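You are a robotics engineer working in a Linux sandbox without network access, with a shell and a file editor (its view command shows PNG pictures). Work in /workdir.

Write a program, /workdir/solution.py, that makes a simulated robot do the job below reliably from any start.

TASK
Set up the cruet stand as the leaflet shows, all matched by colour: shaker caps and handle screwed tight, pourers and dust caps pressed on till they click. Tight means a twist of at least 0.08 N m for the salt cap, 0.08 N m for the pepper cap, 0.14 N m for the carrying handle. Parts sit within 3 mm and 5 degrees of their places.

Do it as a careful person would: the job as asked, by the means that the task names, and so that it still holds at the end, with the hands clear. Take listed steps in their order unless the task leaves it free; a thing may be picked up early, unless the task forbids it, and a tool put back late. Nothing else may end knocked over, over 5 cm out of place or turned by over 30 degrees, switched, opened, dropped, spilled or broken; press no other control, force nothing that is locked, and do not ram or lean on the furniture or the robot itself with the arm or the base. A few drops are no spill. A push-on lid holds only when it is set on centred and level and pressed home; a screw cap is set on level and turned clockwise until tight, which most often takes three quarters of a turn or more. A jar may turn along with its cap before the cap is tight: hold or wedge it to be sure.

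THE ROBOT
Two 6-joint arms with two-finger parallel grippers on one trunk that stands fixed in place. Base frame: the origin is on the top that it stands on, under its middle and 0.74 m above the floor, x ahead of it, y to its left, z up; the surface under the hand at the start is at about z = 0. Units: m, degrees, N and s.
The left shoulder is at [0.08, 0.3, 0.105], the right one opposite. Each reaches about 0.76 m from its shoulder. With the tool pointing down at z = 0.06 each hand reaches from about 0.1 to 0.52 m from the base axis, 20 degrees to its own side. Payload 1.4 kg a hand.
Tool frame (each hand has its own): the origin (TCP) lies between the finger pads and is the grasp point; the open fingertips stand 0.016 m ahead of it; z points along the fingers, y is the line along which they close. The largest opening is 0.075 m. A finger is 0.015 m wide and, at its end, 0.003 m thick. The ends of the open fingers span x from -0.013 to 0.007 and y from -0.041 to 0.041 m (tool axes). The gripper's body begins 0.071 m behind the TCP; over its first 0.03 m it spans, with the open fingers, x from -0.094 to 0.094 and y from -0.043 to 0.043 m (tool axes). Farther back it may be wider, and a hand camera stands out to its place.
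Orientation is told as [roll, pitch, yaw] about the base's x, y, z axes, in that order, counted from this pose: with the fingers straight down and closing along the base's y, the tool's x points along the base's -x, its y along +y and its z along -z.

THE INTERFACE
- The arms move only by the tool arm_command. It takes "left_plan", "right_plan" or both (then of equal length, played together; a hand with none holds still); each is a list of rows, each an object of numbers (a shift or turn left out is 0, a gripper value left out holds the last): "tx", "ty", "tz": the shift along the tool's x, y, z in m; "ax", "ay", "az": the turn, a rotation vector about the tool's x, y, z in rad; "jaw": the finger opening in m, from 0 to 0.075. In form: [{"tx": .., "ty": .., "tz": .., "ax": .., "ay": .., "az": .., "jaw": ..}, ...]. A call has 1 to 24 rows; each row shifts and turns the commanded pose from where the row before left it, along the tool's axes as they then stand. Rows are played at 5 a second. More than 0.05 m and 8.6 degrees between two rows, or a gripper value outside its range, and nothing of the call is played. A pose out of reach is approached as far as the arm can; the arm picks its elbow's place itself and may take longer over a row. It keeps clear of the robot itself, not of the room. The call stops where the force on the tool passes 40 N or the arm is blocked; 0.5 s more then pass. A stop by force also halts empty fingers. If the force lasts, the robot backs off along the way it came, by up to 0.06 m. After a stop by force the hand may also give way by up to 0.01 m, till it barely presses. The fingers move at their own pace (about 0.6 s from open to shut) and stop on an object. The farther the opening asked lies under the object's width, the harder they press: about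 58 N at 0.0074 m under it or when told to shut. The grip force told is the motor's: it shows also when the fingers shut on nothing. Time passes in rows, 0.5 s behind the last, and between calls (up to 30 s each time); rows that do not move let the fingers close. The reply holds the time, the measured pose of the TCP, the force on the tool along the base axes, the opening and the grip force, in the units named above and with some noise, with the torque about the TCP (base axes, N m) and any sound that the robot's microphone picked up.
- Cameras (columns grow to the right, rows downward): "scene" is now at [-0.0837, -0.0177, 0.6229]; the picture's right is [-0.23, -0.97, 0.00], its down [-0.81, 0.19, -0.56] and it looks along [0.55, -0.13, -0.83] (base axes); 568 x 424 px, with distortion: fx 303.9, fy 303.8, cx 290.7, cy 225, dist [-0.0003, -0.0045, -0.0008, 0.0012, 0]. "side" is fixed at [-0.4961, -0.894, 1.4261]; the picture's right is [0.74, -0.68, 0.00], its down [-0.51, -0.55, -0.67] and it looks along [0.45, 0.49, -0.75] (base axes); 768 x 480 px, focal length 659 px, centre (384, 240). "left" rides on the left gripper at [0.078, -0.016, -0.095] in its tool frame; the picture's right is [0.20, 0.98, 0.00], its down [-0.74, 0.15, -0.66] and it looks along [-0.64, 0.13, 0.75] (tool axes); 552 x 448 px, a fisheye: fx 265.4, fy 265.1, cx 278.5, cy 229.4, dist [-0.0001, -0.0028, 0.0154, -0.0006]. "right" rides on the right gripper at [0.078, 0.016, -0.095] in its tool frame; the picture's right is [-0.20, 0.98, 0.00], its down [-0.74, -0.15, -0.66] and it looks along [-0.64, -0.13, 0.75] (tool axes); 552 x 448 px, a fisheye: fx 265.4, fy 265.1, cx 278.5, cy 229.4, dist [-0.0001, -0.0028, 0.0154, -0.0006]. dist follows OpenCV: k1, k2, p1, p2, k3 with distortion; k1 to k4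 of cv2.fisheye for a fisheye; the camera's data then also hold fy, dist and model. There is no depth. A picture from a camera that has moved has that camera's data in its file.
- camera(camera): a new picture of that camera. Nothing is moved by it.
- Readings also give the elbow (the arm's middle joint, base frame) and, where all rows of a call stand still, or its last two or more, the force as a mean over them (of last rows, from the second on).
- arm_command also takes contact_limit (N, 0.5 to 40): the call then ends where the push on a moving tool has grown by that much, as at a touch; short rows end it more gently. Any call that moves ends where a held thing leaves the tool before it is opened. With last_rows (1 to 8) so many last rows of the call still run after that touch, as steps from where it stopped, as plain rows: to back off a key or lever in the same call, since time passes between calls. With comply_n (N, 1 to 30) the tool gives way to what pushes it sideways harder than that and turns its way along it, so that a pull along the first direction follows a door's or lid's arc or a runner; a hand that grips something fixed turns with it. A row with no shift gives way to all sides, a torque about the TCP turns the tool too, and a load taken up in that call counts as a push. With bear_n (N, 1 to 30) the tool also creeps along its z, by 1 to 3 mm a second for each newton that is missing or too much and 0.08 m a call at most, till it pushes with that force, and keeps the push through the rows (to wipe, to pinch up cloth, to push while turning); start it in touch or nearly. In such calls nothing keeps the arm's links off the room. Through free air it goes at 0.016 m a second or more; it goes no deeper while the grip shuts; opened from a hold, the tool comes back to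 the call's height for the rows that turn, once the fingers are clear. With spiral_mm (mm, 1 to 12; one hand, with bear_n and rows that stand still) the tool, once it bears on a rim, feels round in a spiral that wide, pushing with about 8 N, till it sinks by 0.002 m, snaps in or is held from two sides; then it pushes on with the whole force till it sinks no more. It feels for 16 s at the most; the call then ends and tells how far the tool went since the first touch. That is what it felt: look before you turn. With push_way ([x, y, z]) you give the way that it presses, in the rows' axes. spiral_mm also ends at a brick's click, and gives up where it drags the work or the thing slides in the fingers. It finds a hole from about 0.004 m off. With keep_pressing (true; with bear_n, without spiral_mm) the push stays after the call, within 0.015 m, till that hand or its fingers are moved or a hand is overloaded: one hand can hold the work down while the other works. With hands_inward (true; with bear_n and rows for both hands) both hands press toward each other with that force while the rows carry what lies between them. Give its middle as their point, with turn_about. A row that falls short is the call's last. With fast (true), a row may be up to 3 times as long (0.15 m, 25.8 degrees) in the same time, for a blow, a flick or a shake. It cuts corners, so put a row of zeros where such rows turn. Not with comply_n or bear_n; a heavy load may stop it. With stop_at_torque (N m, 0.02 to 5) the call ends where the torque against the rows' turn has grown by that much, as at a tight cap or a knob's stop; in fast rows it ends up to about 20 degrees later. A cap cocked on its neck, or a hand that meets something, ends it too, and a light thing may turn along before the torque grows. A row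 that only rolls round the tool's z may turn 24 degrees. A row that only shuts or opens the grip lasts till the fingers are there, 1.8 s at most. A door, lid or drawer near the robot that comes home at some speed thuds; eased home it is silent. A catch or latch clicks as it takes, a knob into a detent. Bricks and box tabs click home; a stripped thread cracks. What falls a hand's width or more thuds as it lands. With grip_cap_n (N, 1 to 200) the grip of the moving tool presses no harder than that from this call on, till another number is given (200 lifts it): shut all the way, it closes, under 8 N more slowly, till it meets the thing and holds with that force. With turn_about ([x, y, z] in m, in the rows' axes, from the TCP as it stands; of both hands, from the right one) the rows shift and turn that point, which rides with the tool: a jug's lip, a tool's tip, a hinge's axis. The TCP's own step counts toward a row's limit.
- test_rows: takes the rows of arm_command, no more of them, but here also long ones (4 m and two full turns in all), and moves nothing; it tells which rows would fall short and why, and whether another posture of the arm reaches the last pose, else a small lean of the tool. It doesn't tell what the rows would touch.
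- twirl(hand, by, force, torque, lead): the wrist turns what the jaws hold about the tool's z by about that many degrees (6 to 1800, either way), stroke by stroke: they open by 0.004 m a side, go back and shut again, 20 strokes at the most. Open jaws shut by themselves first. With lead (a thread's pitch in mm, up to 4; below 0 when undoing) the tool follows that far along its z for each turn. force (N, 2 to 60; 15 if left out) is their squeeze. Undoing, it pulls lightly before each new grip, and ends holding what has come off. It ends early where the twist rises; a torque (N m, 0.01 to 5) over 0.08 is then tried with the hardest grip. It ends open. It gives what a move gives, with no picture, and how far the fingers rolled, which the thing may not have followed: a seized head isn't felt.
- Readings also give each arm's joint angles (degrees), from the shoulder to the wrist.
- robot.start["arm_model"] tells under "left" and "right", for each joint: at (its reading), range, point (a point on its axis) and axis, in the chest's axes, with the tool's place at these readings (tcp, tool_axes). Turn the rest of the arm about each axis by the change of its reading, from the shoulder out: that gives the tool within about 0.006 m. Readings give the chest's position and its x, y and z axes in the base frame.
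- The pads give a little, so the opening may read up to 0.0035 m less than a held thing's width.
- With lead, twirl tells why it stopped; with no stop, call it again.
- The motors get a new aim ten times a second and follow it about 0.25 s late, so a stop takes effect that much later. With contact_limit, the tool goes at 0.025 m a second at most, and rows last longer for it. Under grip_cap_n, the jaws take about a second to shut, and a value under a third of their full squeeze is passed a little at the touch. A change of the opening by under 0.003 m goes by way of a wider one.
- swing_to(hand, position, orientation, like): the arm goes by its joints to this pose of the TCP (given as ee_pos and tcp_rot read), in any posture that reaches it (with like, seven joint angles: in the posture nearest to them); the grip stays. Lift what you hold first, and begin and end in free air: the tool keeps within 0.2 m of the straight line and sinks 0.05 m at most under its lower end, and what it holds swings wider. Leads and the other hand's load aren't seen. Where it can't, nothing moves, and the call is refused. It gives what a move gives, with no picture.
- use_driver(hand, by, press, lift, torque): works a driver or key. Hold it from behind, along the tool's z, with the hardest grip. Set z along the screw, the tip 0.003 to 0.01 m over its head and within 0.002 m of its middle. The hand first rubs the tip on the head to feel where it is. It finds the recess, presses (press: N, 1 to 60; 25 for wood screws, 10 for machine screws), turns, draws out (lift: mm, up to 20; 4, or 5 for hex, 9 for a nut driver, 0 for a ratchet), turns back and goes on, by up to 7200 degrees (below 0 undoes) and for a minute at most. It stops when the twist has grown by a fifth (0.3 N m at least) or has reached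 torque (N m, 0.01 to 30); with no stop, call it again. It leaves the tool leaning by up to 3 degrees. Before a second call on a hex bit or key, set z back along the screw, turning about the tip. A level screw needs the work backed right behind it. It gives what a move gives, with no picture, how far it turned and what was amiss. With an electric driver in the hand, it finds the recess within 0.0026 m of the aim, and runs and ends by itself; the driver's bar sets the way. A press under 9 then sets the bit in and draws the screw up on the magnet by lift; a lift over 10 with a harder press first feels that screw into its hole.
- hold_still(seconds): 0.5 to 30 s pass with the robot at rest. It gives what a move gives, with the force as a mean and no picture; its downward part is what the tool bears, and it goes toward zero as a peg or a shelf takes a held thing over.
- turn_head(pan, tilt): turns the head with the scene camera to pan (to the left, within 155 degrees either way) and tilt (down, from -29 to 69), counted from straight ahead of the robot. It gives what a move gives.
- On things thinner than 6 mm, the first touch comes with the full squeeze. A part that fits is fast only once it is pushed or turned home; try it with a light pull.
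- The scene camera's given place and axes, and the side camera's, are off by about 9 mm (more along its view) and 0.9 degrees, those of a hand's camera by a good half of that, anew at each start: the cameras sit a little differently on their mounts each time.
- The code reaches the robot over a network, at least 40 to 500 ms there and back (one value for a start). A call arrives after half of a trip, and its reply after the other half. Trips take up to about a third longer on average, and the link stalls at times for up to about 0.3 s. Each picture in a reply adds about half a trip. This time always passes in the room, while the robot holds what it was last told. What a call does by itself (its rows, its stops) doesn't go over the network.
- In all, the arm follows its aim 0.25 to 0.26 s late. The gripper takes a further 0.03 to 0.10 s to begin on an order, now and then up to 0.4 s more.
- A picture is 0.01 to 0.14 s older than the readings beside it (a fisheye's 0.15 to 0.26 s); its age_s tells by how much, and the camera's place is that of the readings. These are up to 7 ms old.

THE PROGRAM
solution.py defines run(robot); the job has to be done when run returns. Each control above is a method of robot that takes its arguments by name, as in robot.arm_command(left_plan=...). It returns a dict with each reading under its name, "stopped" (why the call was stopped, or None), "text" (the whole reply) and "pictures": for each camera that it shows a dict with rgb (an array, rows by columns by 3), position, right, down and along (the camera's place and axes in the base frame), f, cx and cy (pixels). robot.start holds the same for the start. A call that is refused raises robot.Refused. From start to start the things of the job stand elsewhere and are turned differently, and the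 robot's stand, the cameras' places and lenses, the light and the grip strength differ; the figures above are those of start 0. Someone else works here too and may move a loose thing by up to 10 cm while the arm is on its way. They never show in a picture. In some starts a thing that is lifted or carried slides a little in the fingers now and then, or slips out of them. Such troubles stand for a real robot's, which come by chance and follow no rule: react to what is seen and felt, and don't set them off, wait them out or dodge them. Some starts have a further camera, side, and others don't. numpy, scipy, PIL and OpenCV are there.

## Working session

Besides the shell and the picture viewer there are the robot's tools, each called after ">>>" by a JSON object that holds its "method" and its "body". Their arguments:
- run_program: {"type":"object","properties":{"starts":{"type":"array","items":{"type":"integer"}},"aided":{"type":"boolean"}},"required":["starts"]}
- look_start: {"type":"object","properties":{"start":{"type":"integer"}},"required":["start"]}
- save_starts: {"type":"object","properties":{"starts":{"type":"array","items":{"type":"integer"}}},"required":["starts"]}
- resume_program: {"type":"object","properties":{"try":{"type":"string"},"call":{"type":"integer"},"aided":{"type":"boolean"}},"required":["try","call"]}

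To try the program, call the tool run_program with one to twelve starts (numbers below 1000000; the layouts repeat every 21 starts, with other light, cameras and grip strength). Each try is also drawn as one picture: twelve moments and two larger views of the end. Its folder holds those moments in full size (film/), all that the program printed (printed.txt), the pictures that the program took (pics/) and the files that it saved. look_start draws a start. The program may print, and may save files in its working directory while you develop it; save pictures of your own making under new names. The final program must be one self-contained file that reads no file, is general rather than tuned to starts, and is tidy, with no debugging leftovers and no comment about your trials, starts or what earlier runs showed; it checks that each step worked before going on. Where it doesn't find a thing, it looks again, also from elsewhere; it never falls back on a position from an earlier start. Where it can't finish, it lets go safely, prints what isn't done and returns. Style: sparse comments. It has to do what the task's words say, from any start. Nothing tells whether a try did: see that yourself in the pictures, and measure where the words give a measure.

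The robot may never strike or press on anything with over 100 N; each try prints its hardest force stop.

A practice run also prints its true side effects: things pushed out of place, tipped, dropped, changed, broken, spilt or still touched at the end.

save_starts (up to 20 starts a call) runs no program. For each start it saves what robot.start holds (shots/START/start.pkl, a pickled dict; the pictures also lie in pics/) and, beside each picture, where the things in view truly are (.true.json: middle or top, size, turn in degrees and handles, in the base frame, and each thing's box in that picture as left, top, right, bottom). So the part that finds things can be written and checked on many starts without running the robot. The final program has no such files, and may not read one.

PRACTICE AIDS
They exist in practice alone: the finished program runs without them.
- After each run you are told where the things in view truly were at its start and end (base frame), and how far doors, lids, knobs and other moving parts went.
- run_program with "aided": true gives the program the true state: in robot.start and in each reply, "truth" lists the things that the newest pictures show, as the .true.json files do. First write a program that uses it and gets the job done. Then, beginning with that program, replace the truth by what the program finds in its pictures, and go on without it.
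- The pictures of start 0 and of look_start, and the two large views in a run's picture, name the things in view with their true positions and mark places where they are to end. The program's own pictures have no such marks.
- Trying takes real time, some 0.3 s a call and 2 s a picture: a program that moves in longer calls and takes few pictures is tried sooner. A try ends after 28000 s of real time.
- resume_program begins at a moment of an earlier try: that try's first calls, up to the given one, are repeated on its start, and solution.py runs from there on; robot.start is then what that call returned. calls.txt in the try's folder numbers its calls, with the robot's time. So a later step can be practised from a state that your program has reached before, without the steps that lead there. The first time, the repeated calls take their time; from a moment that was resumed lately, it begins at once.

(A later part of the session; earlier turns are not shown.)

```bash
cd /workdir; ls; wc -l src/*; cat build.sh
```

```text
build.sh
old
out
pics
runs
shots
solution.py
src
start0
tools
   199 src/arm.py
   315 src/belief.py
   272 src/bench.py
   110 src/dev.py
   166 src/geo.py
   335 src/job.py
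    89 src/parts.py
   126 src/plan.py
    89 src/things.py
   205 src/vision.py
    33 src/x0.py
   166 src/x1.py
    26 src/x2.py
    23 src/x3.py
    30 src/x4.py
    52 src/x5.py
    36 src/x6.py
  2272 total
#!/bin/sh
cd /workdir/src && for f in "$@"; do cat $f.py; done > /workdir/solution.py
```

```bash
cd /workdir; cat src/geo.py src/vision.py
```

```text
import time

import cv2
import numpy as np
from scipy.sparse.csgraph import dijkstra
from scipy.spatial import ConvexHull

DOWN = np.diag([-1.0, 1.0, -1.0])
UP = np.array([0.0, 0.0, 1.0])
norm = np.linalg.norm


# ---- Geometry

def vec(*a):
    return np.array(a, float)


def unit(v):
    return v / (norm(v, axis=-1, keepdims=True) + 1e-12)


def wrap(a, period=360.0):
    return (a + period / 2) % period - period / 2


def expm(w):
    return cv2.Rodrigues(np.asarray(w, float).reshape(3, 1))[0]


def logm(R):
    v = vec(R[2, 1] - R[1, 2], R[0, 2] - R[2, 0], R[1, 0] - R[0, 1]) / 2
    s, c = norm(v), (np.trace(R) - 1) / 2
    if s < 1e-6 and c < 0:
        return cv2.Rodrigues(np.array(R))[0].ravel()
    return v * (np.arctan2(s, c) / s if s > 1e-9 else 1.0)


def turn(axis, rad):
    R = np.zeros(np.shape(rad) + (3, 3))
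    i, j = (axis + 1) % 3, (axis + 2) % 3
    R[..., axis, axis] = 1
    R[..., i, i] = R[..., j, j] = np.cos(rad)
    R[..., j, i], R[..., i, j] = np.sin(rad), -np.sin(rad)
    return R


def rotx(deg):
    return turn(0, np.radians(deg))


def roty(deg):
    return turn(1, np.radians(deg))


def rotz(deg):
    return turn(2, np.radians(deg))


def pose(p=(0, 0, 0), R=np.eye(3)):
    T = np.zeros(np.broadcast_shapes(np.shape(p)[:-1], np.shape(R)[:-2]) + (4, 4))
    T[..., :3, :3], T[..., :3, 3], T[..., 3, 3] = R, p, 1
    return T


def twist(x):
    return pose(x[:3], expm(x[3:6]))


def inv(T):
    R = np.swapaxes(T[..., :3, :3], -1, -2)
    return pose(-(R @ T[..., :3, 3:])[..., 0], R)


def apply(T, P):
    moved = np.asarray(P, float) @ np.swapaxes(T[..., :3, :3], -1, -2)
    return moved + (T[..., None, :3, 3] if np.ndim(P) > 1 else T[..., :3, 3])


def raised(T, dz):
    return pose(np.multiply.outer(dz, UP)) @ T


def between(A, B, s):
    return pose(A[:3, 3] + s * (B[:3, 3] - A[:3, 3]), A[:3, :3] @ expm(s * logm(A[:3, :3].T @ B[:3, :3])))


def gap(A, B):
    """Distance in m and angle in degrees between two poses."""
    return norm(A[:3, 3] - B[:3, 3]), np.degrees(norm(logm(A[:3, :3].T @ B[:3, :3])))


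def tilt_of(T):
    return np.degrees(np.arccos(np.clip(T[..., 2, 2], -1, 1)))


def yaw_of(T):
    return np.degrees(np.arctan2(T[..., 1, 0] - T[..., 0, 1], T[..., 0, 0] + T[..., 1, 1]))


def square_up(M):
    u, _, v = np.linalg.svd(M)
    return u @ v


def tool_pose(p, yaw, lean):
    """Tool heading along yaw, its fingers leaning that far ahead from straight down."""
    return pose(p, rotz(yaw) @ roty(-np.asarray(lean)) @ DOWN)


class Chain:
    """Kinematics of one arm; all methods also take stacks of postures or poses."""

    AXES = (2, 1, 1, 1, 0, 2)

    def __init__(self, model, chest):
        real = [0, 1, 3, 4, 5, 6]
        points, axes = apply(chest, np.array(model['point'])[real]), np.array(model['axis'])[real] @ chest[:3, :3].T
        tool = chest @ pose(model['tcp'], square_up(np.array(model['tool_axes']).T))
        wrist = points[4] + axes[4] * (axes[4] @ (points[5] - points[4]))
        self.foot = vec(*points[0, :2], points[1, 2])
        self.offset = norm(points[1] - self.foot)
        self.lengths = norm(np.diff([*points[1:4], wrist], axis=0), axis=1)
        self.steps = [self.foot, vec(self.offset, 0, 0), *np.outer(self.lengths, UP), np.zeros(3)]
        self.tip = -apply(inv(tool), wrist)
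        self.limits = np.zeros((2, 6))
        q = self.ik(tool)[0]
        signs = np.sign(np.sum(self.frames(q)[2] * axes, 1))
        self.limits = np.sort(q + signs * np.radians(np.array(model['range']).T - model['at'])[:, real], 0)
        self.limits[0, 2] = np.radians(20)

    def frames(self, q):
        R, p, points, axes = np.eye(3), np.zeros(q.shape[:-1] + (3,)), [], []
        for k, axis in enumerate(self.AXES):
            p = p + R @ self.steps[k]
            R = R @ turn(axis, q[..., k])
            points.append(p)
            axes.append(R[..., axis])
        return pose(p + R @ self.tip, R), np.stack(points, -2), np.stack(axes, -2)

    def fk(self, q):
        return self.frames(q)[0]

    def jacobian(self, q, at):
        _, points, axes = self.frames(q)
        return np.vstack([np.cross(axes, at - points).T, axes.T])

    def margin(self, q):
        return np.degrees(np.minimum(q - self.limits[0], self.limits[1] - q).min(-1))

    def limited(self, q):
        return np.clip(q, self.limits[0] + 0.008, self.limits[1] - 0.008)

    def ik(self, T):
        """Joint angles for T and their least margin in degrees, which is below 0 out of reach."""
        upper, fore, last = self.lengths
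        w = T[..., :3, 3] - T[..., :3, :3] @ self.tip - self.foot
        pan = np.arctan2(w[..., 1], w[..., 0])
        M = turn(2, -pan) @ T[..., :3, :3]
        pitch = np.arctan2(M[..., 0, 2], M[..., 2, 2]) % (2 * np.pi)
        r, z = np.hypot(w[..., 0], w[..., 1]) - self.offset - last * np.sin(pitch), w[..., 2] - last * np.cos(pitch)
        elbow = np.arccos(np.clip((r * r + z * z - upper ** 2 - fore ** 2) / (2 * upper * fore), -1, 1))
        shoulder = np.arctan2(r, z) - np.arctan2(fore * np.sin(elbow), upper + fore * np.cos(elbow))
        side, roll = -np.arcsin(np.clip(M[..., 1, 2], -1, 1)), np.arctan2(M[..., 1, 0], M[..., 1, 1])
        q = np.stack([pan, shoulder, elbow, pitch - shoulder - elbow, side, roll], -1)
        return q, self.margin(q)


# ---- Pictures and outlines

GREEN, RED, BLUE, DARK, WHITE, METAL, PLAIN = range(7)


def ramp(x, a, b):
    return np.clip((x - a) / (b - a), 0, 1)


def blur(image, sigma):
    return cv2.GaussianBlur(image, (0, 0), sigma)


class Picture:
    def __init__(self, data):
        self.rgb = blur(np.ascontiguousarray(data['rgb'][:, :, :3]).astype(np.float32), 0.7)
        self.size = vec(self.rgb.shape[1], self.rgb.shape[0])
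        self.focal = vec(data['f'], data.get('fy', data['f']))
        self.centre = vec(data['cx'], data['cy']) - 0.5
        self.dist = np.r_[data.get('dist', []), np.zeros(5)][:5]
        self.fisheye = data.get('model') == 'fisheye'
        self.given = pose(data['position'], square_up(np.array([data['right'], data['down'], data['along']]).T))
        self.maps, self.tensor = {}, None

    def project(self, P):
        x, y, z, d = P[..., 0], P[..., 1], P[..., 2], self.dist
        if self.fisheye:
            r = np.hypot(x, y) + 1e-12
            t = np.arctan2(r, z)
            s = np.minimum(t * t, 2.0)
            k = t * (1 + s * (d[0] + s * (d[1] + s * (d[2] + s * d[3])))) / r
            a, b = x * k, y * k
        else:
            z = np.maximum(z, 1e-4)
            x, y = x / z, y / z
            s = np.minimum(x * x + y * y, 4.0)
            k = 1 + s * (d[0] + s * (d[1] + s * d[4]))
            a = x * k + 2 * d[2] * x * y + d[3] * (s + 2 * x * x)
            b = y * k + d[2] * (s + 2 * y * y) + 2 * d[3] * x * y
        return np.stack([a, b], -1) * self.focal + self.centre

    def rays(self, uv):
        goal = (np.asarray(uv, float) - self.centre) / self.focal
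        m = goal.copy()
        for _ in range(6):
            r = norm(m, axis=-1, keepdims=True) + 1e-12
            P = np.concatenate([m * np.sin(r) / r, np.cos(r)] if self.fisheye else [m, np.ones_like(r)], -1)
            m = m + goal - (self.project(P) - self.centre) / self.focal
        return unit(P)

    def covers(self, uv, margin=4):
        inside = np.all((uv > margin) & (uv < self.size - 1 - margin), -1)
        return inside & (norm(uv - self.centre, axis=-1) < 1.06 * self.focal[0] - margin) if self.fisheye else inside

    def sample(self, uv, image):
        at = uv.reshape(len(uv), -1, 2).astype(np.float32)
        out = cv2.remap(image, at, None, cv2.INTER_LINEAR, borderMode=cv2.BORDER_REPLICATE)
        return out.reshape(uv.shape[:-1] + image.shape[2:])

    def colour(self, which):
        """How much each pixel looks like that colour, from 0 to 1."""
        if not self.maps:
            r, g, b = cv2.split(np.log(self.rgb + 8))
            hue, cold, light = 1.5 * g - r - 0.5 * b, b - r, np.maximum(np.maximum(r, g), b)
            light = light - np.percentile(light[::4, ::4], 80)
            green, red, blue = ramp(hue, 0.06, 0.22), ramp(-hue, 0.14, 0.32), ramp(cold, -0.62, -0.25)
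            grey = (1 - green) * (1 - red) * ramp(cold, 0.25, 0.0)
            dark = grey * ramp(light + 0.5 * np.clip(-cold - 0.3, 0, 0.6), -0.25, -0.65)
            blue *= (1 - green) * np.maximum(ramp(light + 0.6 * np.clip(-cold - 0.1, 0, 1), -0.1, -0.5), ramp(cold, -0.1, 0.15))
            self.maps = {GREEN: green, RED: red, BLUE: np.maximum(blue, 0.7 * dark), DARK: dark,
                         WHITE: grey * ramp(cold, -0.62, -0.42) * ramp(light, -0.7, -0.3)}
        return self.maps[which]

    def grain(self, uv, n):
        """How strongly the picture changes across each normal and along it, from 0 to 1."""
        if self.tensor is None:
            x, y = [cv2.Sobel(self.rgb, cv2.CV_32F, *d) / 8 / np.sqrt(self.rgb.mean(2, keepdims=True) / 100 + 0.25) for d in ((1, 0), (0, 1))]
            t = cv2.merge([np.mean(a * b, 2) for a, b in ((x, x), (x, y), (y, y))])
            self.tensor = blur(t / (t[..., :1] + t[..., 2:] + 16), 0.7)
        t = self.sample(uv, self.tensor)
        across = t[..., 0] * n[..., 0] ** 2 + 2 * t[..., 1] * n[..., 0] * n[..., 1] + t[..., 2] * n[..., 1] ** 2
        return across, t[..., 0] + t[..., 2] - across

    def gradient(self, uv, n, reach):
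        """Colour gradient along each normal, in half-pixel steps from -reach to reach."""
        s = np.arange(-2 * reach - 1, 2 * reach + 2) / 2
        line = uv[:, None] + n[:, None] * s[None, :, None]
        along = np.stack([n[:, 1], -n[:, 0]], -1)[:, None]
        c = sum(self.sample(line + k * along, self.rgb) for k in (-1, 0, 1)) / 3
        g = (c[:, 2:] - c[:, :-2]) / np.sqrt(c[:, 1:-1].mean(-1, keepdims=True) / 100 + 0.25)
        return s[1:-1], np.sqrt(np.mean(g * g, -1))

    def edges(self, uv, n, reach):
        """Offsets and strengths (0 to 1) of the strongest edges along each normal."""
        s, g = self.gradient(uv, n, reach)
        a, b, c = g[:, :-2], g[:, 1:-1], g[:, 2:]
        strength = np.where((b > a) & (b >= c), b * b / (b * b + 25), 0)
        offset = s[1:-1] + 0.25 * (a - c) / np.minimum(a - 2 * b + c, -1e-6)
        best = np.argsort(-strength, 1)[:, :4]
        return np.take_along_axis(offset, best, 1), np.take_along_axis(strength, best, 1)


def circle(r, z, at=(0, 0), n=24):
    a = np.arange(n) * 2 * np.pi / n
    return np.c_[at[0] + r * np.cos(a), at[1] + r * np.sin(a), np.full(n, z)]


def rectangle(hx, hy, z, at=(0, 0), corner=0.0):
    return np.array([[at[0] + sx * (hx - corner) + corner * np.cos(a), at[1] + sy * (hy - corner) + corner * np.sin(a), z]
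                     for k, (sx, sy) in enumerate(((1, 1), (-1, 1), (-1, -1), (1, -1)))
                     for a in np.radians(90 * k + np.linspace(0, 90, 4 if corner else 1))])


class Shape:
    """Convex solids that give outlines, hide what lies behind them and stand in the way. Built in mm."""

    def __init__(self):
        self.solids, self.blocks, self.low, self.high = [], [], np.inf, -np.inf
        self.edges, self.corners = np.zeros((0, 15)), np.zeros((0, 3))

    def solid(self, *rings, colour=PLAIN, weight=1.0, crease=0.0, keep=None):
        P = np.vstack(rings) / 1000
        hull = ConvexHull(P)
        self.solids.append((np.unique(hull.equations.round(7), axis=0), P.mean(0), norm(P - P.mean(0), axis=1).max()))
        self.corners = np.vstack([self.corners, P[hull.vertices]])
        self.middle = (self.corners.min(0) + self.corners.max(0)) / 2
        self.radius = norm(self.corners - self.middle, axis=1).max()
        rows = []
        for i, face in enumerate(hull.simplices):
            for k, j in enumerate(hull.neighbors[i]):
                a, b, ends = hull.equations[i, :3], hull.equations[j, :3], (P[face[k - 1]], P[face[k - 2]])
                if i < j and a @ b < 0.99999 and weight and (keep is None or keep(*ends)):
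                    rows.append(np.r_[ends[0], ends[1], a, b, weight, crease * (a @ b < 0.75), colour])
        self.edges = np.vstack([self.edges] + rows)
        return self

    def block(self, low, high, is_round=False):
        self.blocks.append((np.add(low, high) / 2000, np.subtract(high, low) / 2000, is_round))
        self.low, self.high = np.minimum(self.low, np.divide(low, 1000)), np.maximum(self.high, np.divide(high, 1000))
        return self

    def box(self, low, high, **look):
        middle, half = np.add(low, high) / 2, np.subtract(high, low) / 2
        return self.block(low, high).solid(*[rectangle(*half[:2], z, middle) for z in (low[2], high[2])], **look)

    def round(self, r0, r1, z0, z1, at=(0, 0), **look):
        r = max(r0, r1)
        self.block((at[0] - r, at[1] - r, z0), (at[0] + r, at[1] + r, z1), True)
        return self.solid(circle(r0, z0, at), circle(r1, z1, at), **look)

    def lines(self, P, facing=UP, weight=1.0):
        rows = [np.r_[a, b, facing, facing, 0, weight, PLAIN] for a, b in zip(P / 1000, np.roll(P, -1, 0) / 1000)]
        self.edges = np.vstack([self.edges] + rows)
        return self

    def outline(self, eye, step):
        """Points on the edges that show from eye: place, direction, outward normal if any, weight and colour."""
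        E = self.edges
        view = unit(eye - (E[:, :3] + E[:, 3:6]) / 2)
        f1, f2 = np.sum(view * E[:, 6:9], 1), np.sum(view * E[:, 9:12], 1)
        w = np.where(f1 * f2 < 0, E[:, 12], np.where(np.minimum(f1, f2) > 0.12, E[:, 13], 0))
        E, view, rim, w = E[w > 0], view[w > 0], (f1 * f2 < 0)[w > 0], w[w > 0]
        d = E[:, 3:6] - E[:, :3]
        across = np.cross(d, view)
        length = norm(across, axis=1)
        sign = np.where(np.sum(across * (E[:, 6:9] + E[:, 9:12]), 1) < 0, -1.0, 1.0)[:, None]
        ends = np.cumsum(length)
        s = np.arange(step / 2, length.sum(), step)
        i = np.minimum(np.searchsorted(ends, s), len(ends) - 1)
        P = E[i, 3:6] - d[i] * ((ends[i] - s) / length[i])[:, None]
        shown = ~self.hides(eye, P, -0.00025)
        P, i = P[shown], i[shown]
        outward = (unit(across) * sign * rim[:, None])[i]
        free = rim[i] & ~self.hides(eye, eye + 3 * (P + 0.001 * outward - eye))
        return P, unit(d * sign)[i], outward, w[i], np.where(free, E[i, 14], PLAIN).astype(int)

    def hides(self, eye, P, grow=0.0):
        hidden = np.zeros(len(P), bool)
        some = np.flatnonzero(passes(eye, P, self.middle[None], self.radius + abs(grow)))
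        for planes, middle, radius in self.solids if len(some) else ():
            near = some[passes(eye, P[some], middle[None], radius + abs(grow)) & ~hidden[some]]
            if len(near):
                rate = (P[near] - eye) @ planes[:, :3].T
                t = (grow - planes[:, :3] @ eye - planes[:, 3]) / np.where(np.abs(rate) < 1e-12, 1e-12, rate)
                enter = np.maximum(np.where(rate < 0, t, -np.inf).max(1), 0)
                hidden[near] = enter < np.minimum(np.where(rate >= 0, t, np.inf).min(1), 1)
        return hidden

    def distance(self, P):
        least = np.inf
        for middle, half, is_round in self.blocks:
            d = np.abs(P - middle)
            d = np.stack([np.hypot(d[:, 0], d[:, 1]), d[:, 2]], 1) - half[1:] if is_round else d - half
            least = np.minimum(least, norm(np.maximum(d, 0), axis=1) + np.minimum(d.max(1), 0))
        return least


def passes(eye, P, centres, radii):
    """Whether the line from eye to each point runs through any of the balls."""
    D, C = P - eye, centres - eye
    along, length = D @ C.T, np.sum(D * D, 1)[:, None]
    t = np.clip(along / (length + 1e-12), 0, 1)
    return np.any(np.sum(C * C, 1) - 2 * t * along + t * t * length < radii ** 2, 1)
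```

```bash
cd /workdir; cat src/parts.py src/belief.py
```

```text
# ---- Shapes of the things and the robot, in mm

BOARD_TOP = 0.012
BASE_TOP = 0.028
POCKETS = {'cruet': (36, 58, 23.7), 'shaker': (-40, 58, 19.8)}
HOLDERS = ((56.5, 285), (56.5, -285), (-120, -362))
BASE_ON_BOARD = pose((0.04, 0, BOARD_TOP))
FINGER = ((15, 6.2, -6, 2.7, 0.1), (-11.8, 6.5, -28.7, 7.3, 0.7), (-28, 6.5, -43.4, 14, 2),
          (-52, 6.5, -66.9, 24, 3.2), (-62, 7, -90, 25, 3.2))


def board_shape():
    s = Shape().box((-165, -430, 0), (165, 430, 12), weight=0.15).box((153, -430, 12), (165, 430, 37), weight=0)
    for at in HOLDERS:
        s.round(16, 12.5, 12, 29, at, weight=0)
    return s.block((228, -310, 0), (420, 290, 270))


def base_shape():
    s = Shape().box((-75, -100, 0), (75, 100, 28), colour=WHITE, weight=0.6, crease=0.8).round(3.3, 3.3, 28, 40, weight=0)
    for x, y, half in POCKETS.values():
        s.lines(rectangle(half, half, 28, (x, y))).lines(rectangle(half, half, 28, (x, -y)))
    return s


def bottle_shape(colour, half, corner, body, shoulder, top, neck, mouth):
    s = Shape().block((-half, -half, 0), (half, half, (body + shoulder) / 2))
    s.solid(rectangle(half, half, 0, corner=corner), rectangle(half, half, body, corner=corner), circle(neck, shoulder), colour=colour)
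    return s.round(neck, neck, shoulder, top, colour=colour, crease=0.7).lines(circle(mouth, top), weight=0.7)


def cruet_shape(colour):
    return bottle_shape(colour, 23, 6.5, 85.5, 100, 118, 12.65, 8.45)


def shaker_shape(colour):
    return bottle_shape(colour, 18.8, 5, 47.6, 57.6, 70, 13.1, 10)


def cap_shape(colour):
    return Shape().round(17.4, 17.4, 0, 16, colour=colour, crease=0.5)


def dust_cap_shape(colour):
    return Shape().round(7.15, 7.15, 0, 20.5, colour=colour, crease=0.3)


def pourer_shape(colour):
    s = Shape().round(6.9, 9, 0, 14, colour=DARK).round(12.9, 12.9, 14, 25.8, colour=colour, crease=0.5)
    return s.round(5.35, 5.35, 25.8, 40.7, colour=colour, crease=0.5).round(3.3, 3.3, 40.7, 54, weight=0.7)


def handle_shape(colour):
    s = Shape().round(9.7, 9.7, 0, 18.5, colour=colour, crease=0.5).round(3.9, 3.9, 18.5, 151, colour=colour)
    tube = [apply(pose((0, 0, 176), roty(a)) @ pose((0, 0, 23), roty(90)), circle(2.9, 0, n=8)) for a in range(0, 361, 20)]
    for a, b in zip(tube, tube[1:]):
        way = unit(b.mean(0) - a.mean(0))
        s.solid(a, b, colour=colour, keep=lambda p, q: abs(unit(p - q) @ way) > 0.95)
    return s.block((-26, -26, 153), (26, 26, 202), True)


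def finger_shape(side):
    s = Shape()
    levels = [np.array([[x, side * y, z] for x, y in ((front, inner), (front, outer), (back, inner), (back, inner + 3))])
              for z, front, back, outer, inner in FINGER]
    for k in range(4):
        s.solid(levels[k], levels[k + 1], colour=DARK, weight=k < 3, keep=lambda p, q: abs(p[2] - q[2]) > 1e-4 or p[2] > 0)
    return s.solid(*[rectangle(50, 14, z, (-41, side * 13)) for z in (-55, -84)], weight=0)


def finger_balls():
    """Rows of x, y, z and radius that fill one finger, counted from its pad."""
    balls = []
    for z in (13.7, 9, 4, -2, -8, -15, -23, -32, -42, -52, -66):
        front, back, outer = [np.interp(-z, [-level[0] for level in FINGER], [level[k] for level in FINGER]) for k in (1, 2, 3)]
        r = outer / 2
        balls += [(x, r, z, r) for x in np.linspace(front - r, back + r, 3 + int((front - back) / (2.2 * r + 5)))]
    return np.array(balls) / 1000


FINGER_BALLS = finger_balls()
PALM = Shape().box((-96, -50, -100), (14, 50, -57), weight=0).round(32, 32, -190, -100, (-44, 0), weight=0)
PALM_BALLS = np.array([(x, y, -77, 19) for x in (-78, -54, -29, -4) for y in (-31, 0, 31)]
                      + [(-44, 0, z, 34) for z in (-105, -135, -166)] + [(-80, 0, -100, 22)]) / 1000
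MAST = Shape().block((-75, -55, 0), (35, 55, 700), True)
FOOTING = Shape().block((-14, -84, -150), (14, 84, -60))
PEDESTAL = Shape().block((-55, -55, -105), (55, 55, 45), True).block((-40, -100, -105), (40, 100, -99))


# ---- What is known of the arms, the cameras and the things

def skew(v):
    return np.cross(np.eye(3), v)


def spread(shift, height, tilt, yaw):
    """Standard deviations of a pose, from mm and degrees."""
    return np.r_[vec(shift, shift, height) / 1000, np.radians([tilt, tilt, yaw])]


class Body:
    """A shape with an uncertain pose, which may ride on an arm or on another body."""

    def __init__(self, belief, shape=None, name=''):
        self.belief, self.shape, self.name = belief, shape, name
        self.local, self.carrier = None, None
        self.span = belief.enrol(self, np.zeros(6))

    def pose(self):
        return self.local if self.carrier is None else self.carrier.pose() @ self.local

    def motion(self, at):
        """How a point riding on the body shifts, and how the body turns, with each unknown."""
        if self.carrier is None:
            G, R = np.zeros((6, len(self.belief.cov))), np.eye(3)
        else:
            G, R = self.carrier.motion(at), self.carrier.pose()[:3, :3]
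        G[:, self.span] += np.block([[R, skew(self.pose()[:3, 3] - at) @ R], [0 * R, R]])
        return G

    def nudge(self, d):
        if self.local is not None:
            self.local = pose(self.local[:3, 3] + d[:3], expm(d[3:]) @ self.local[:3, :3])

    def put(self, T, sigma, carrier=None):
        self.carrier, self.local = carrier, T if carrier is None else inv(carrier.pose()) @ T
        self.belief.cov[self.span] = self.belief.cov[:, self.span] = 0
        self.loosen(sigma)

    def loosen(self, sigma):
        self.belief.cov[self.span, self.span] += np.diag(np.square(sigma))

    def centre(self):
        return apply(self.pose(), self.shape.middle)

    def rides_on(self, other):
        return self.carrier is other or isinstance(self.carrier, Body) and self.carrier.rides_on(other)


class Linkage:
    """An arm as it truly stands: its readings plus errors that the pictures bring to light."""

    WANDER = np.radians([0.12, 0.12, 0.12, 0.2, 0.2, 0.25])
    MIDDLE = np.radians([0, 10, 100, 50, 0, 0])

    def __init__(self, belief, chain, q):
        self.belief, self.chain, self.q, self.errors = belief, chain, q, np.zeros(24)
        offsets, gains, sag = [1, 1, 1, 2.5, 2.5, 3], [0.4, 0.4, 0.4, 0.6, 0.6, 0.6], [0, 1.5, 1.5, 4, 4, 4]
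        self.span = belief.enrol(self, np.r_[np.radians(offsets + gains + sag), self.WANDER])
        self.cached = None

    def basis(self, q):
        T, points, axes = self.chain.frames(q)
        lever = np.cross(axes, apply(T, vec(-0.035, 0, -0.1)) - points)[:, 2]
        return np.hstack([np.eye(6), np.diag(q - self.MIDDLE), np.diag(lever), np.eye(6)])

    def error(self, q):
        return self.basis(q) @ self.errors

    def state(self):
        if self.cached is None:
            basis = self.basis(self.q)
            q = self.q + basis @ self.errors
            self.cached = (q, basis) + self.chain.frames(q)
        return self.cached

    def posture(self):
        return self.state()[0]

    def pose(self):
        return self.state()[2]

    def motion(self, at):
        _, basis, _, points, axes = self.state()
        G = np.zeros((6, len(self.belief.cov)))
        G[:, self.span] = np.vstack([np.cross(axes, at - points).T, axes.T]) @ basis
        return G

    def nudge(self, d):
        self.errors, self.cached = self.errors + d, None

    def loosen(self, sigma):
        span = slice(self.span.start, self.span.start + 6)
        self.belief.cov[span, span] += np.eye(6) * sigma[3] ** 2

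    def moved_to(self, q):
        step = np.degrees(np.abs(q - self.q))
        kept = np.exp(-step / 25 - step.sum() / 400 - 0.1 * ramp(step, 0.15, 0.8))
        span, cov = slice(self.span.stop - 6, self.span.stop), self.belief.cov
        cov[span] *= kept[:, None]
        cov[:, span] *= kept
        cov[span, span] += np.diag(self.WANDER ** 2 * (1 - kept ** 2))
        self.errors = np.r_[self.errors[:18], self.errors[18:] * kept]
        self.q, self.cached = q, None


class View:
    """A picture with its camera and the parts of the robot that stood in the way."""

    def __init__(self, picture, camera, shapes, balls):
        self.picture, self.camera, self.slack = picture, camera, 0.12
        eye = camera.pose()
        self.shapes, self.balls = [(s, inv(eye) @ T) for s, T in shapes], np.c_[apply(inv(eye), balls[:, :3]), balls[:, 3]]

    def pose(self):
        return self.camera.pose() if self.camera else self.anchor.pose() @ self.local

    def motion(self, at):
        return (self.camera or self.anchor).motion(at)

    def freeze(self, anchor):
        self.anchor, self.local, self.camera, self.slack = anchor, inv(anchor.pose()) @ self.pose(), None, 0.8

    def shows(self, P, bodies, own=None):
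        """Which of the points lie in the picture with nothing in front of them."""
        T = self.pose()
        Pc = apply(inv(T), P)
        shown = self.picture.covers(self.picture.project(Pc)) & (Pc[:, 2] > 0.01)
        Pc = Pc - 0.002 * unit(Pc)
        shown &= ~passes(np.zeros(3), Pc, self.balls[:, :3], self.balls[:, 3])
        for shape, M, grow in [(*pair, 0.001) for pair in self.shapes] + [(b.shape, inv(T) @ b.pose(), 0) for b in bodies]:
            if shape is not own and shown.any():
                back = inv(M)
                shown[shown] = ~shape.hides(back[:3, 3], apply(back, Pc[shown]), grow)
        return shown


class Sighting:
    """The outline of one shape in one view."""

    def __init__(self, view, shape, T, others, step=2.5):
        self.view, self.shape = view, shape
        eye = apply(inv(T), view.pose()[:3, 3])
        self.scale = view.picture.focal[0] / max(norm(eye - shape.middle), 0.06)
        self.spacing = max(step, shape.radius * self.scale / 30)
        traced = shape.outline(eye, self.spacing / self.scale)
        shown = view.shows(apply(T, traced[0]), others, shape)
        self.P, self.D, self.outward, self.w, self.colours = [a[shown] for a in traced]
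        self.share = self.w.sum() / max(traced[3].sum(), 1e-9)
        self.support = self.filled = self.contrast = 0.0

    def place(self, T):
        picture, M = self.view.picture, inv(self.view.pose()) @ T
        self.uv = picture.project(apply(M, self.P))
        t = unit(picture.project(apply(M, self.P + 1e-4 * self.D)) - self.uv)
        self.n = np.stack([-t[:, 1], t[:, 0]], 1)
        return self

    def slopes(self, T, at):
        """How each point's pixel moves as the shape shifts and turns about at."""
        P, back = apply(T, self.P), inv(self.view.pose())
        G = np.stack([self.view.picture.project(apply(back, P + 1e-5 * e)) - self.uv for e in np.eye(3)], -1) / 1e-5
        return np.concatenate([G, np.cross((P - at)[:, None], G)], -1)

    def colouring(self, shifts, depth=2.0):
        """For each shift in the picture, how much of the shape's colour lies just inside and outside the outline."""
        inside, outside, total = np.zeros(len(shifts)), np.zeros(len(shifts)), 1e-9
        for colour in set(self.colours) - {PLAIN}:
            i = np.flatnonzero(self.colours == colour)
            at, n, picture = self.uv[i, None] + shifts, self.n[i, None], self.view.picture
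            if colour == METAL:
                inner, outer = picture.grain(at, n)
            else:
                inner, outer = [picture.sample(at + d * n, picture.colour(colour)) for d in (-depth, depth)]
            inside += self.w[i] @ inner
            outside += self.w[i] @ outer
            total += self.w[i].sum()
        return inside / total, outside / total

    def judge(self):
        offsets, strengths = self.view.picture.edges(self.uv, self.n, 2)
        self.support = self.w @ (strengths * np.exp(-0.5 * (offsets / 0.9) ** 2)).max(1) / self.w.sum()
        inside, outside = self.colouring(np.zeros((1, 2)))
        self.filled, self.contrast = inside[0], inside[0] - outside[0]
        return self


def grid(reach, step):
    line = np.arange(-int(reach / step), int(reach / step) + 1) * float(step)
    return np.stack(np.meshgrid(line, line), -1).reshape(-1, 2)


class Belief:
    """A Kalman filter over all bodies and linkages, fed with the edges in the pictures."""

    def __init__(self):
        self.cov, self.members = np.zeros((0, 0)), []

    def enrol(self, member, sigma):
        n = len(self.cov)
        self.cov = np.pad(self.cov, (0, len(sigma))) + np.diag(np.r_[np.zeros(n), np.square(sigma)])
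        self.members.append(member)
        return slice(n, n + len(sigma))

    def nudge(self, d):
        for member in self.members:
            member.nudge(d[member.span])

    def save(self):
        return self.cov.copy(), [(m, {k: vars(m)[k] for k in ('local', 'carrier', 'errors', 'cached') if k in vars(m)}) for m in self.members]

    def restore(self, saved):
        self.cov = saved[0].copy()
        for member, values in saved[1]:
            vars(member).update(values)

    def sightings(self, views, bodies, scene):
        found = []
        for view in views:
            for body in bodies:
                s = Sighting(view, body.shape, body.pose(), [b for b in scene if b is not body])
                if len(s.P) >= 8 and s.share > 0.1:
                    s.body = body
                    found.append(s.place(body.pose()))
        return found

    def linearise(self, s):
        T = s.body.pose()
        at = apply(T, s.P.mean(0))
        return s.place(T).slopes(T, at), s.body.motion(at) - s.view.motion(at)

    def catch(self, sightings):
        """Slide the outlines onto their colours, all in one consistent way, so that the fit to the edges starts near enough."""
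        beams = [(0.0, np.zeros(len(self.cov)), self.cov)]
        for s in sorted(sightings, key=lambda s: -np.sum(s.colours != PLAIN) * s.share):
            A, G = self.linearise(s)
            G, slack = A.mean(0) @ G, np.eye(2) * (s.view.slack ** 2 + 0.3)
            sigma = np.sqrt(np.linalg.eigvalsh(G @ self.cov @ G.T + slack)[1])
            if sigma < 1.6 or np.sum(s.colours != PLAIN) < 6:
                continue
            shifts = grid(min(3.5 * sigma, 90), np.clip(sigma / 6, 1, 1.5 if METAL in s.colours else 4))
            inside, outside = s.colouring(shifts, np.clip(sigma / 3, 1.5, max(1.5, s.scale * s.shape.radius / 6)))
            weight = min(np.sum(s.colours != PLAIN), 40) * s.share ** 0.5
            grown = list(beams)
            for value, total, cov in beams:
                back, misses = np.linalg.inv(G @ cov @ G.T + slack + np.eye(2) * (1 + sigma / 12) ** 2), shifts - G @ total
                score = weight * (inside - outside - 0.15) - 0.5 * np.sum(misses @ back * misses, 1)
                gain = cov @ G.T @ back
                for _ in range(2):
                    i = score.argmax()
                    grown.append((value + score[i], total + gain @ misses[i], cov - gain @ (G @ cov)))
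                    score[norm(shifts - shifts[i], axis=1) < max(6, sigma)] = -1e9
            beams = sorted(grown, key=lambda beam: -beam[0])[:4]
        self.nudge(beams[0][1])
        return beams[0][1]

    def fit(self, sightings, total, reaches):
        """Iterated update on the edges; returns the whole change of the unknowns and their new covariance."""
        n = len(self.cov)
        for reach in reaches:
            terms = []
            for s in sightings:
                A, G = self.linearise(s)
                J = np.c_[np.einsum('ij,ijk->ik', s.n, A), s.n, np.sum(s.outward ** 2, 1)]
                loose = np.hypot(vec(s.view.slack, s.view.slack, 0.3), 0.00012 * s.scale)
                terms.append((J, G, np.diag(np.r_[np.zeros(6), loose ** -2]), s.w, *s.view.picture.edges(s.uv, s.n, reach)))
            guesses = np.zeros((len(terms), 9))
            for width in np.geomspace(reach / 2, max(0.7, reach / 5), 3):
                H, b, kept = np.zeros((n, n)), np.zeros(n), []
                for (J, G, slack, w, offsets, strengths), y in zip(terms, guesses):
                    score = strengths * np.exp(-0.5 * ((offsets - (J @ y)[:, None]) / width) ** 2)
                    chosen = np.take_along_axis(offsets, score.argmax(1)[:, None], 1)[:, 0]
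                    weighted = J.T * (w * score.max(1) / width ** 2)
                    h, g = weighted @ J + slack, weighted @ chosen
                    own = np.linalg.solve(h[6:, 6:], np.c_[h[6:, :6], g[6:]])
                    reduced = np.c_[h[:6, :6], g[:6]] - h[:6, 6:] @ own
                    H += G.T @ reduced[:, :6] @ G
                    b += G.T @ reduced[:, 6]
                    kept.append(own)
                cov = np.linalg.solve(np.eye(n) + self.cov @ H, self.cov)
                step = cov @ (b + H @ total) - total
                for k, (term, own) in enumerate(zip(terms, kept)):
                    y = term[1] @ step
                    guesses[k] = np.r_[y, own[:, 6] - own[:, :6] @ y]
            self.nudge(step)
            total = total + step
        return total, (cov + cov.T) / 2

    def align(self, views, bodies, scene):
        """Bring the estimate in line with the views; returns every sighting, judged."""
        total = self.catch(self.sightings(views, bodies, scene))
        sightings = self.sightings(views, bodies, scene)
        if not sightings:
            return []
        total = self.fit(sightings, total, (6, 4))[0]
        sightings = [s.judge() for s in self.sightings(views, bodies, scene)]
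        trusted = [s for s in sightings if plausible(s)]
        if trusted:
            self.cov = self.fit(trusted, total, (3, 2))[1]
        else:
            self.nudge(-total)
        return [s.place(s.body.pose()).judge() for s in sightings]


def plausible(s):
    coloured = np.sum(s.colours < WHITE) >= 6
    return s.support > 0.3 and s.filled > 0.3 if coloured else s.support > 0.22


def quality(sightings):
    weights = [min(s.w.sum(), 60) for s in sightings]
    return np.dot(weights, [s.support for s in sightings]) / (sum(weights) + 3)
```

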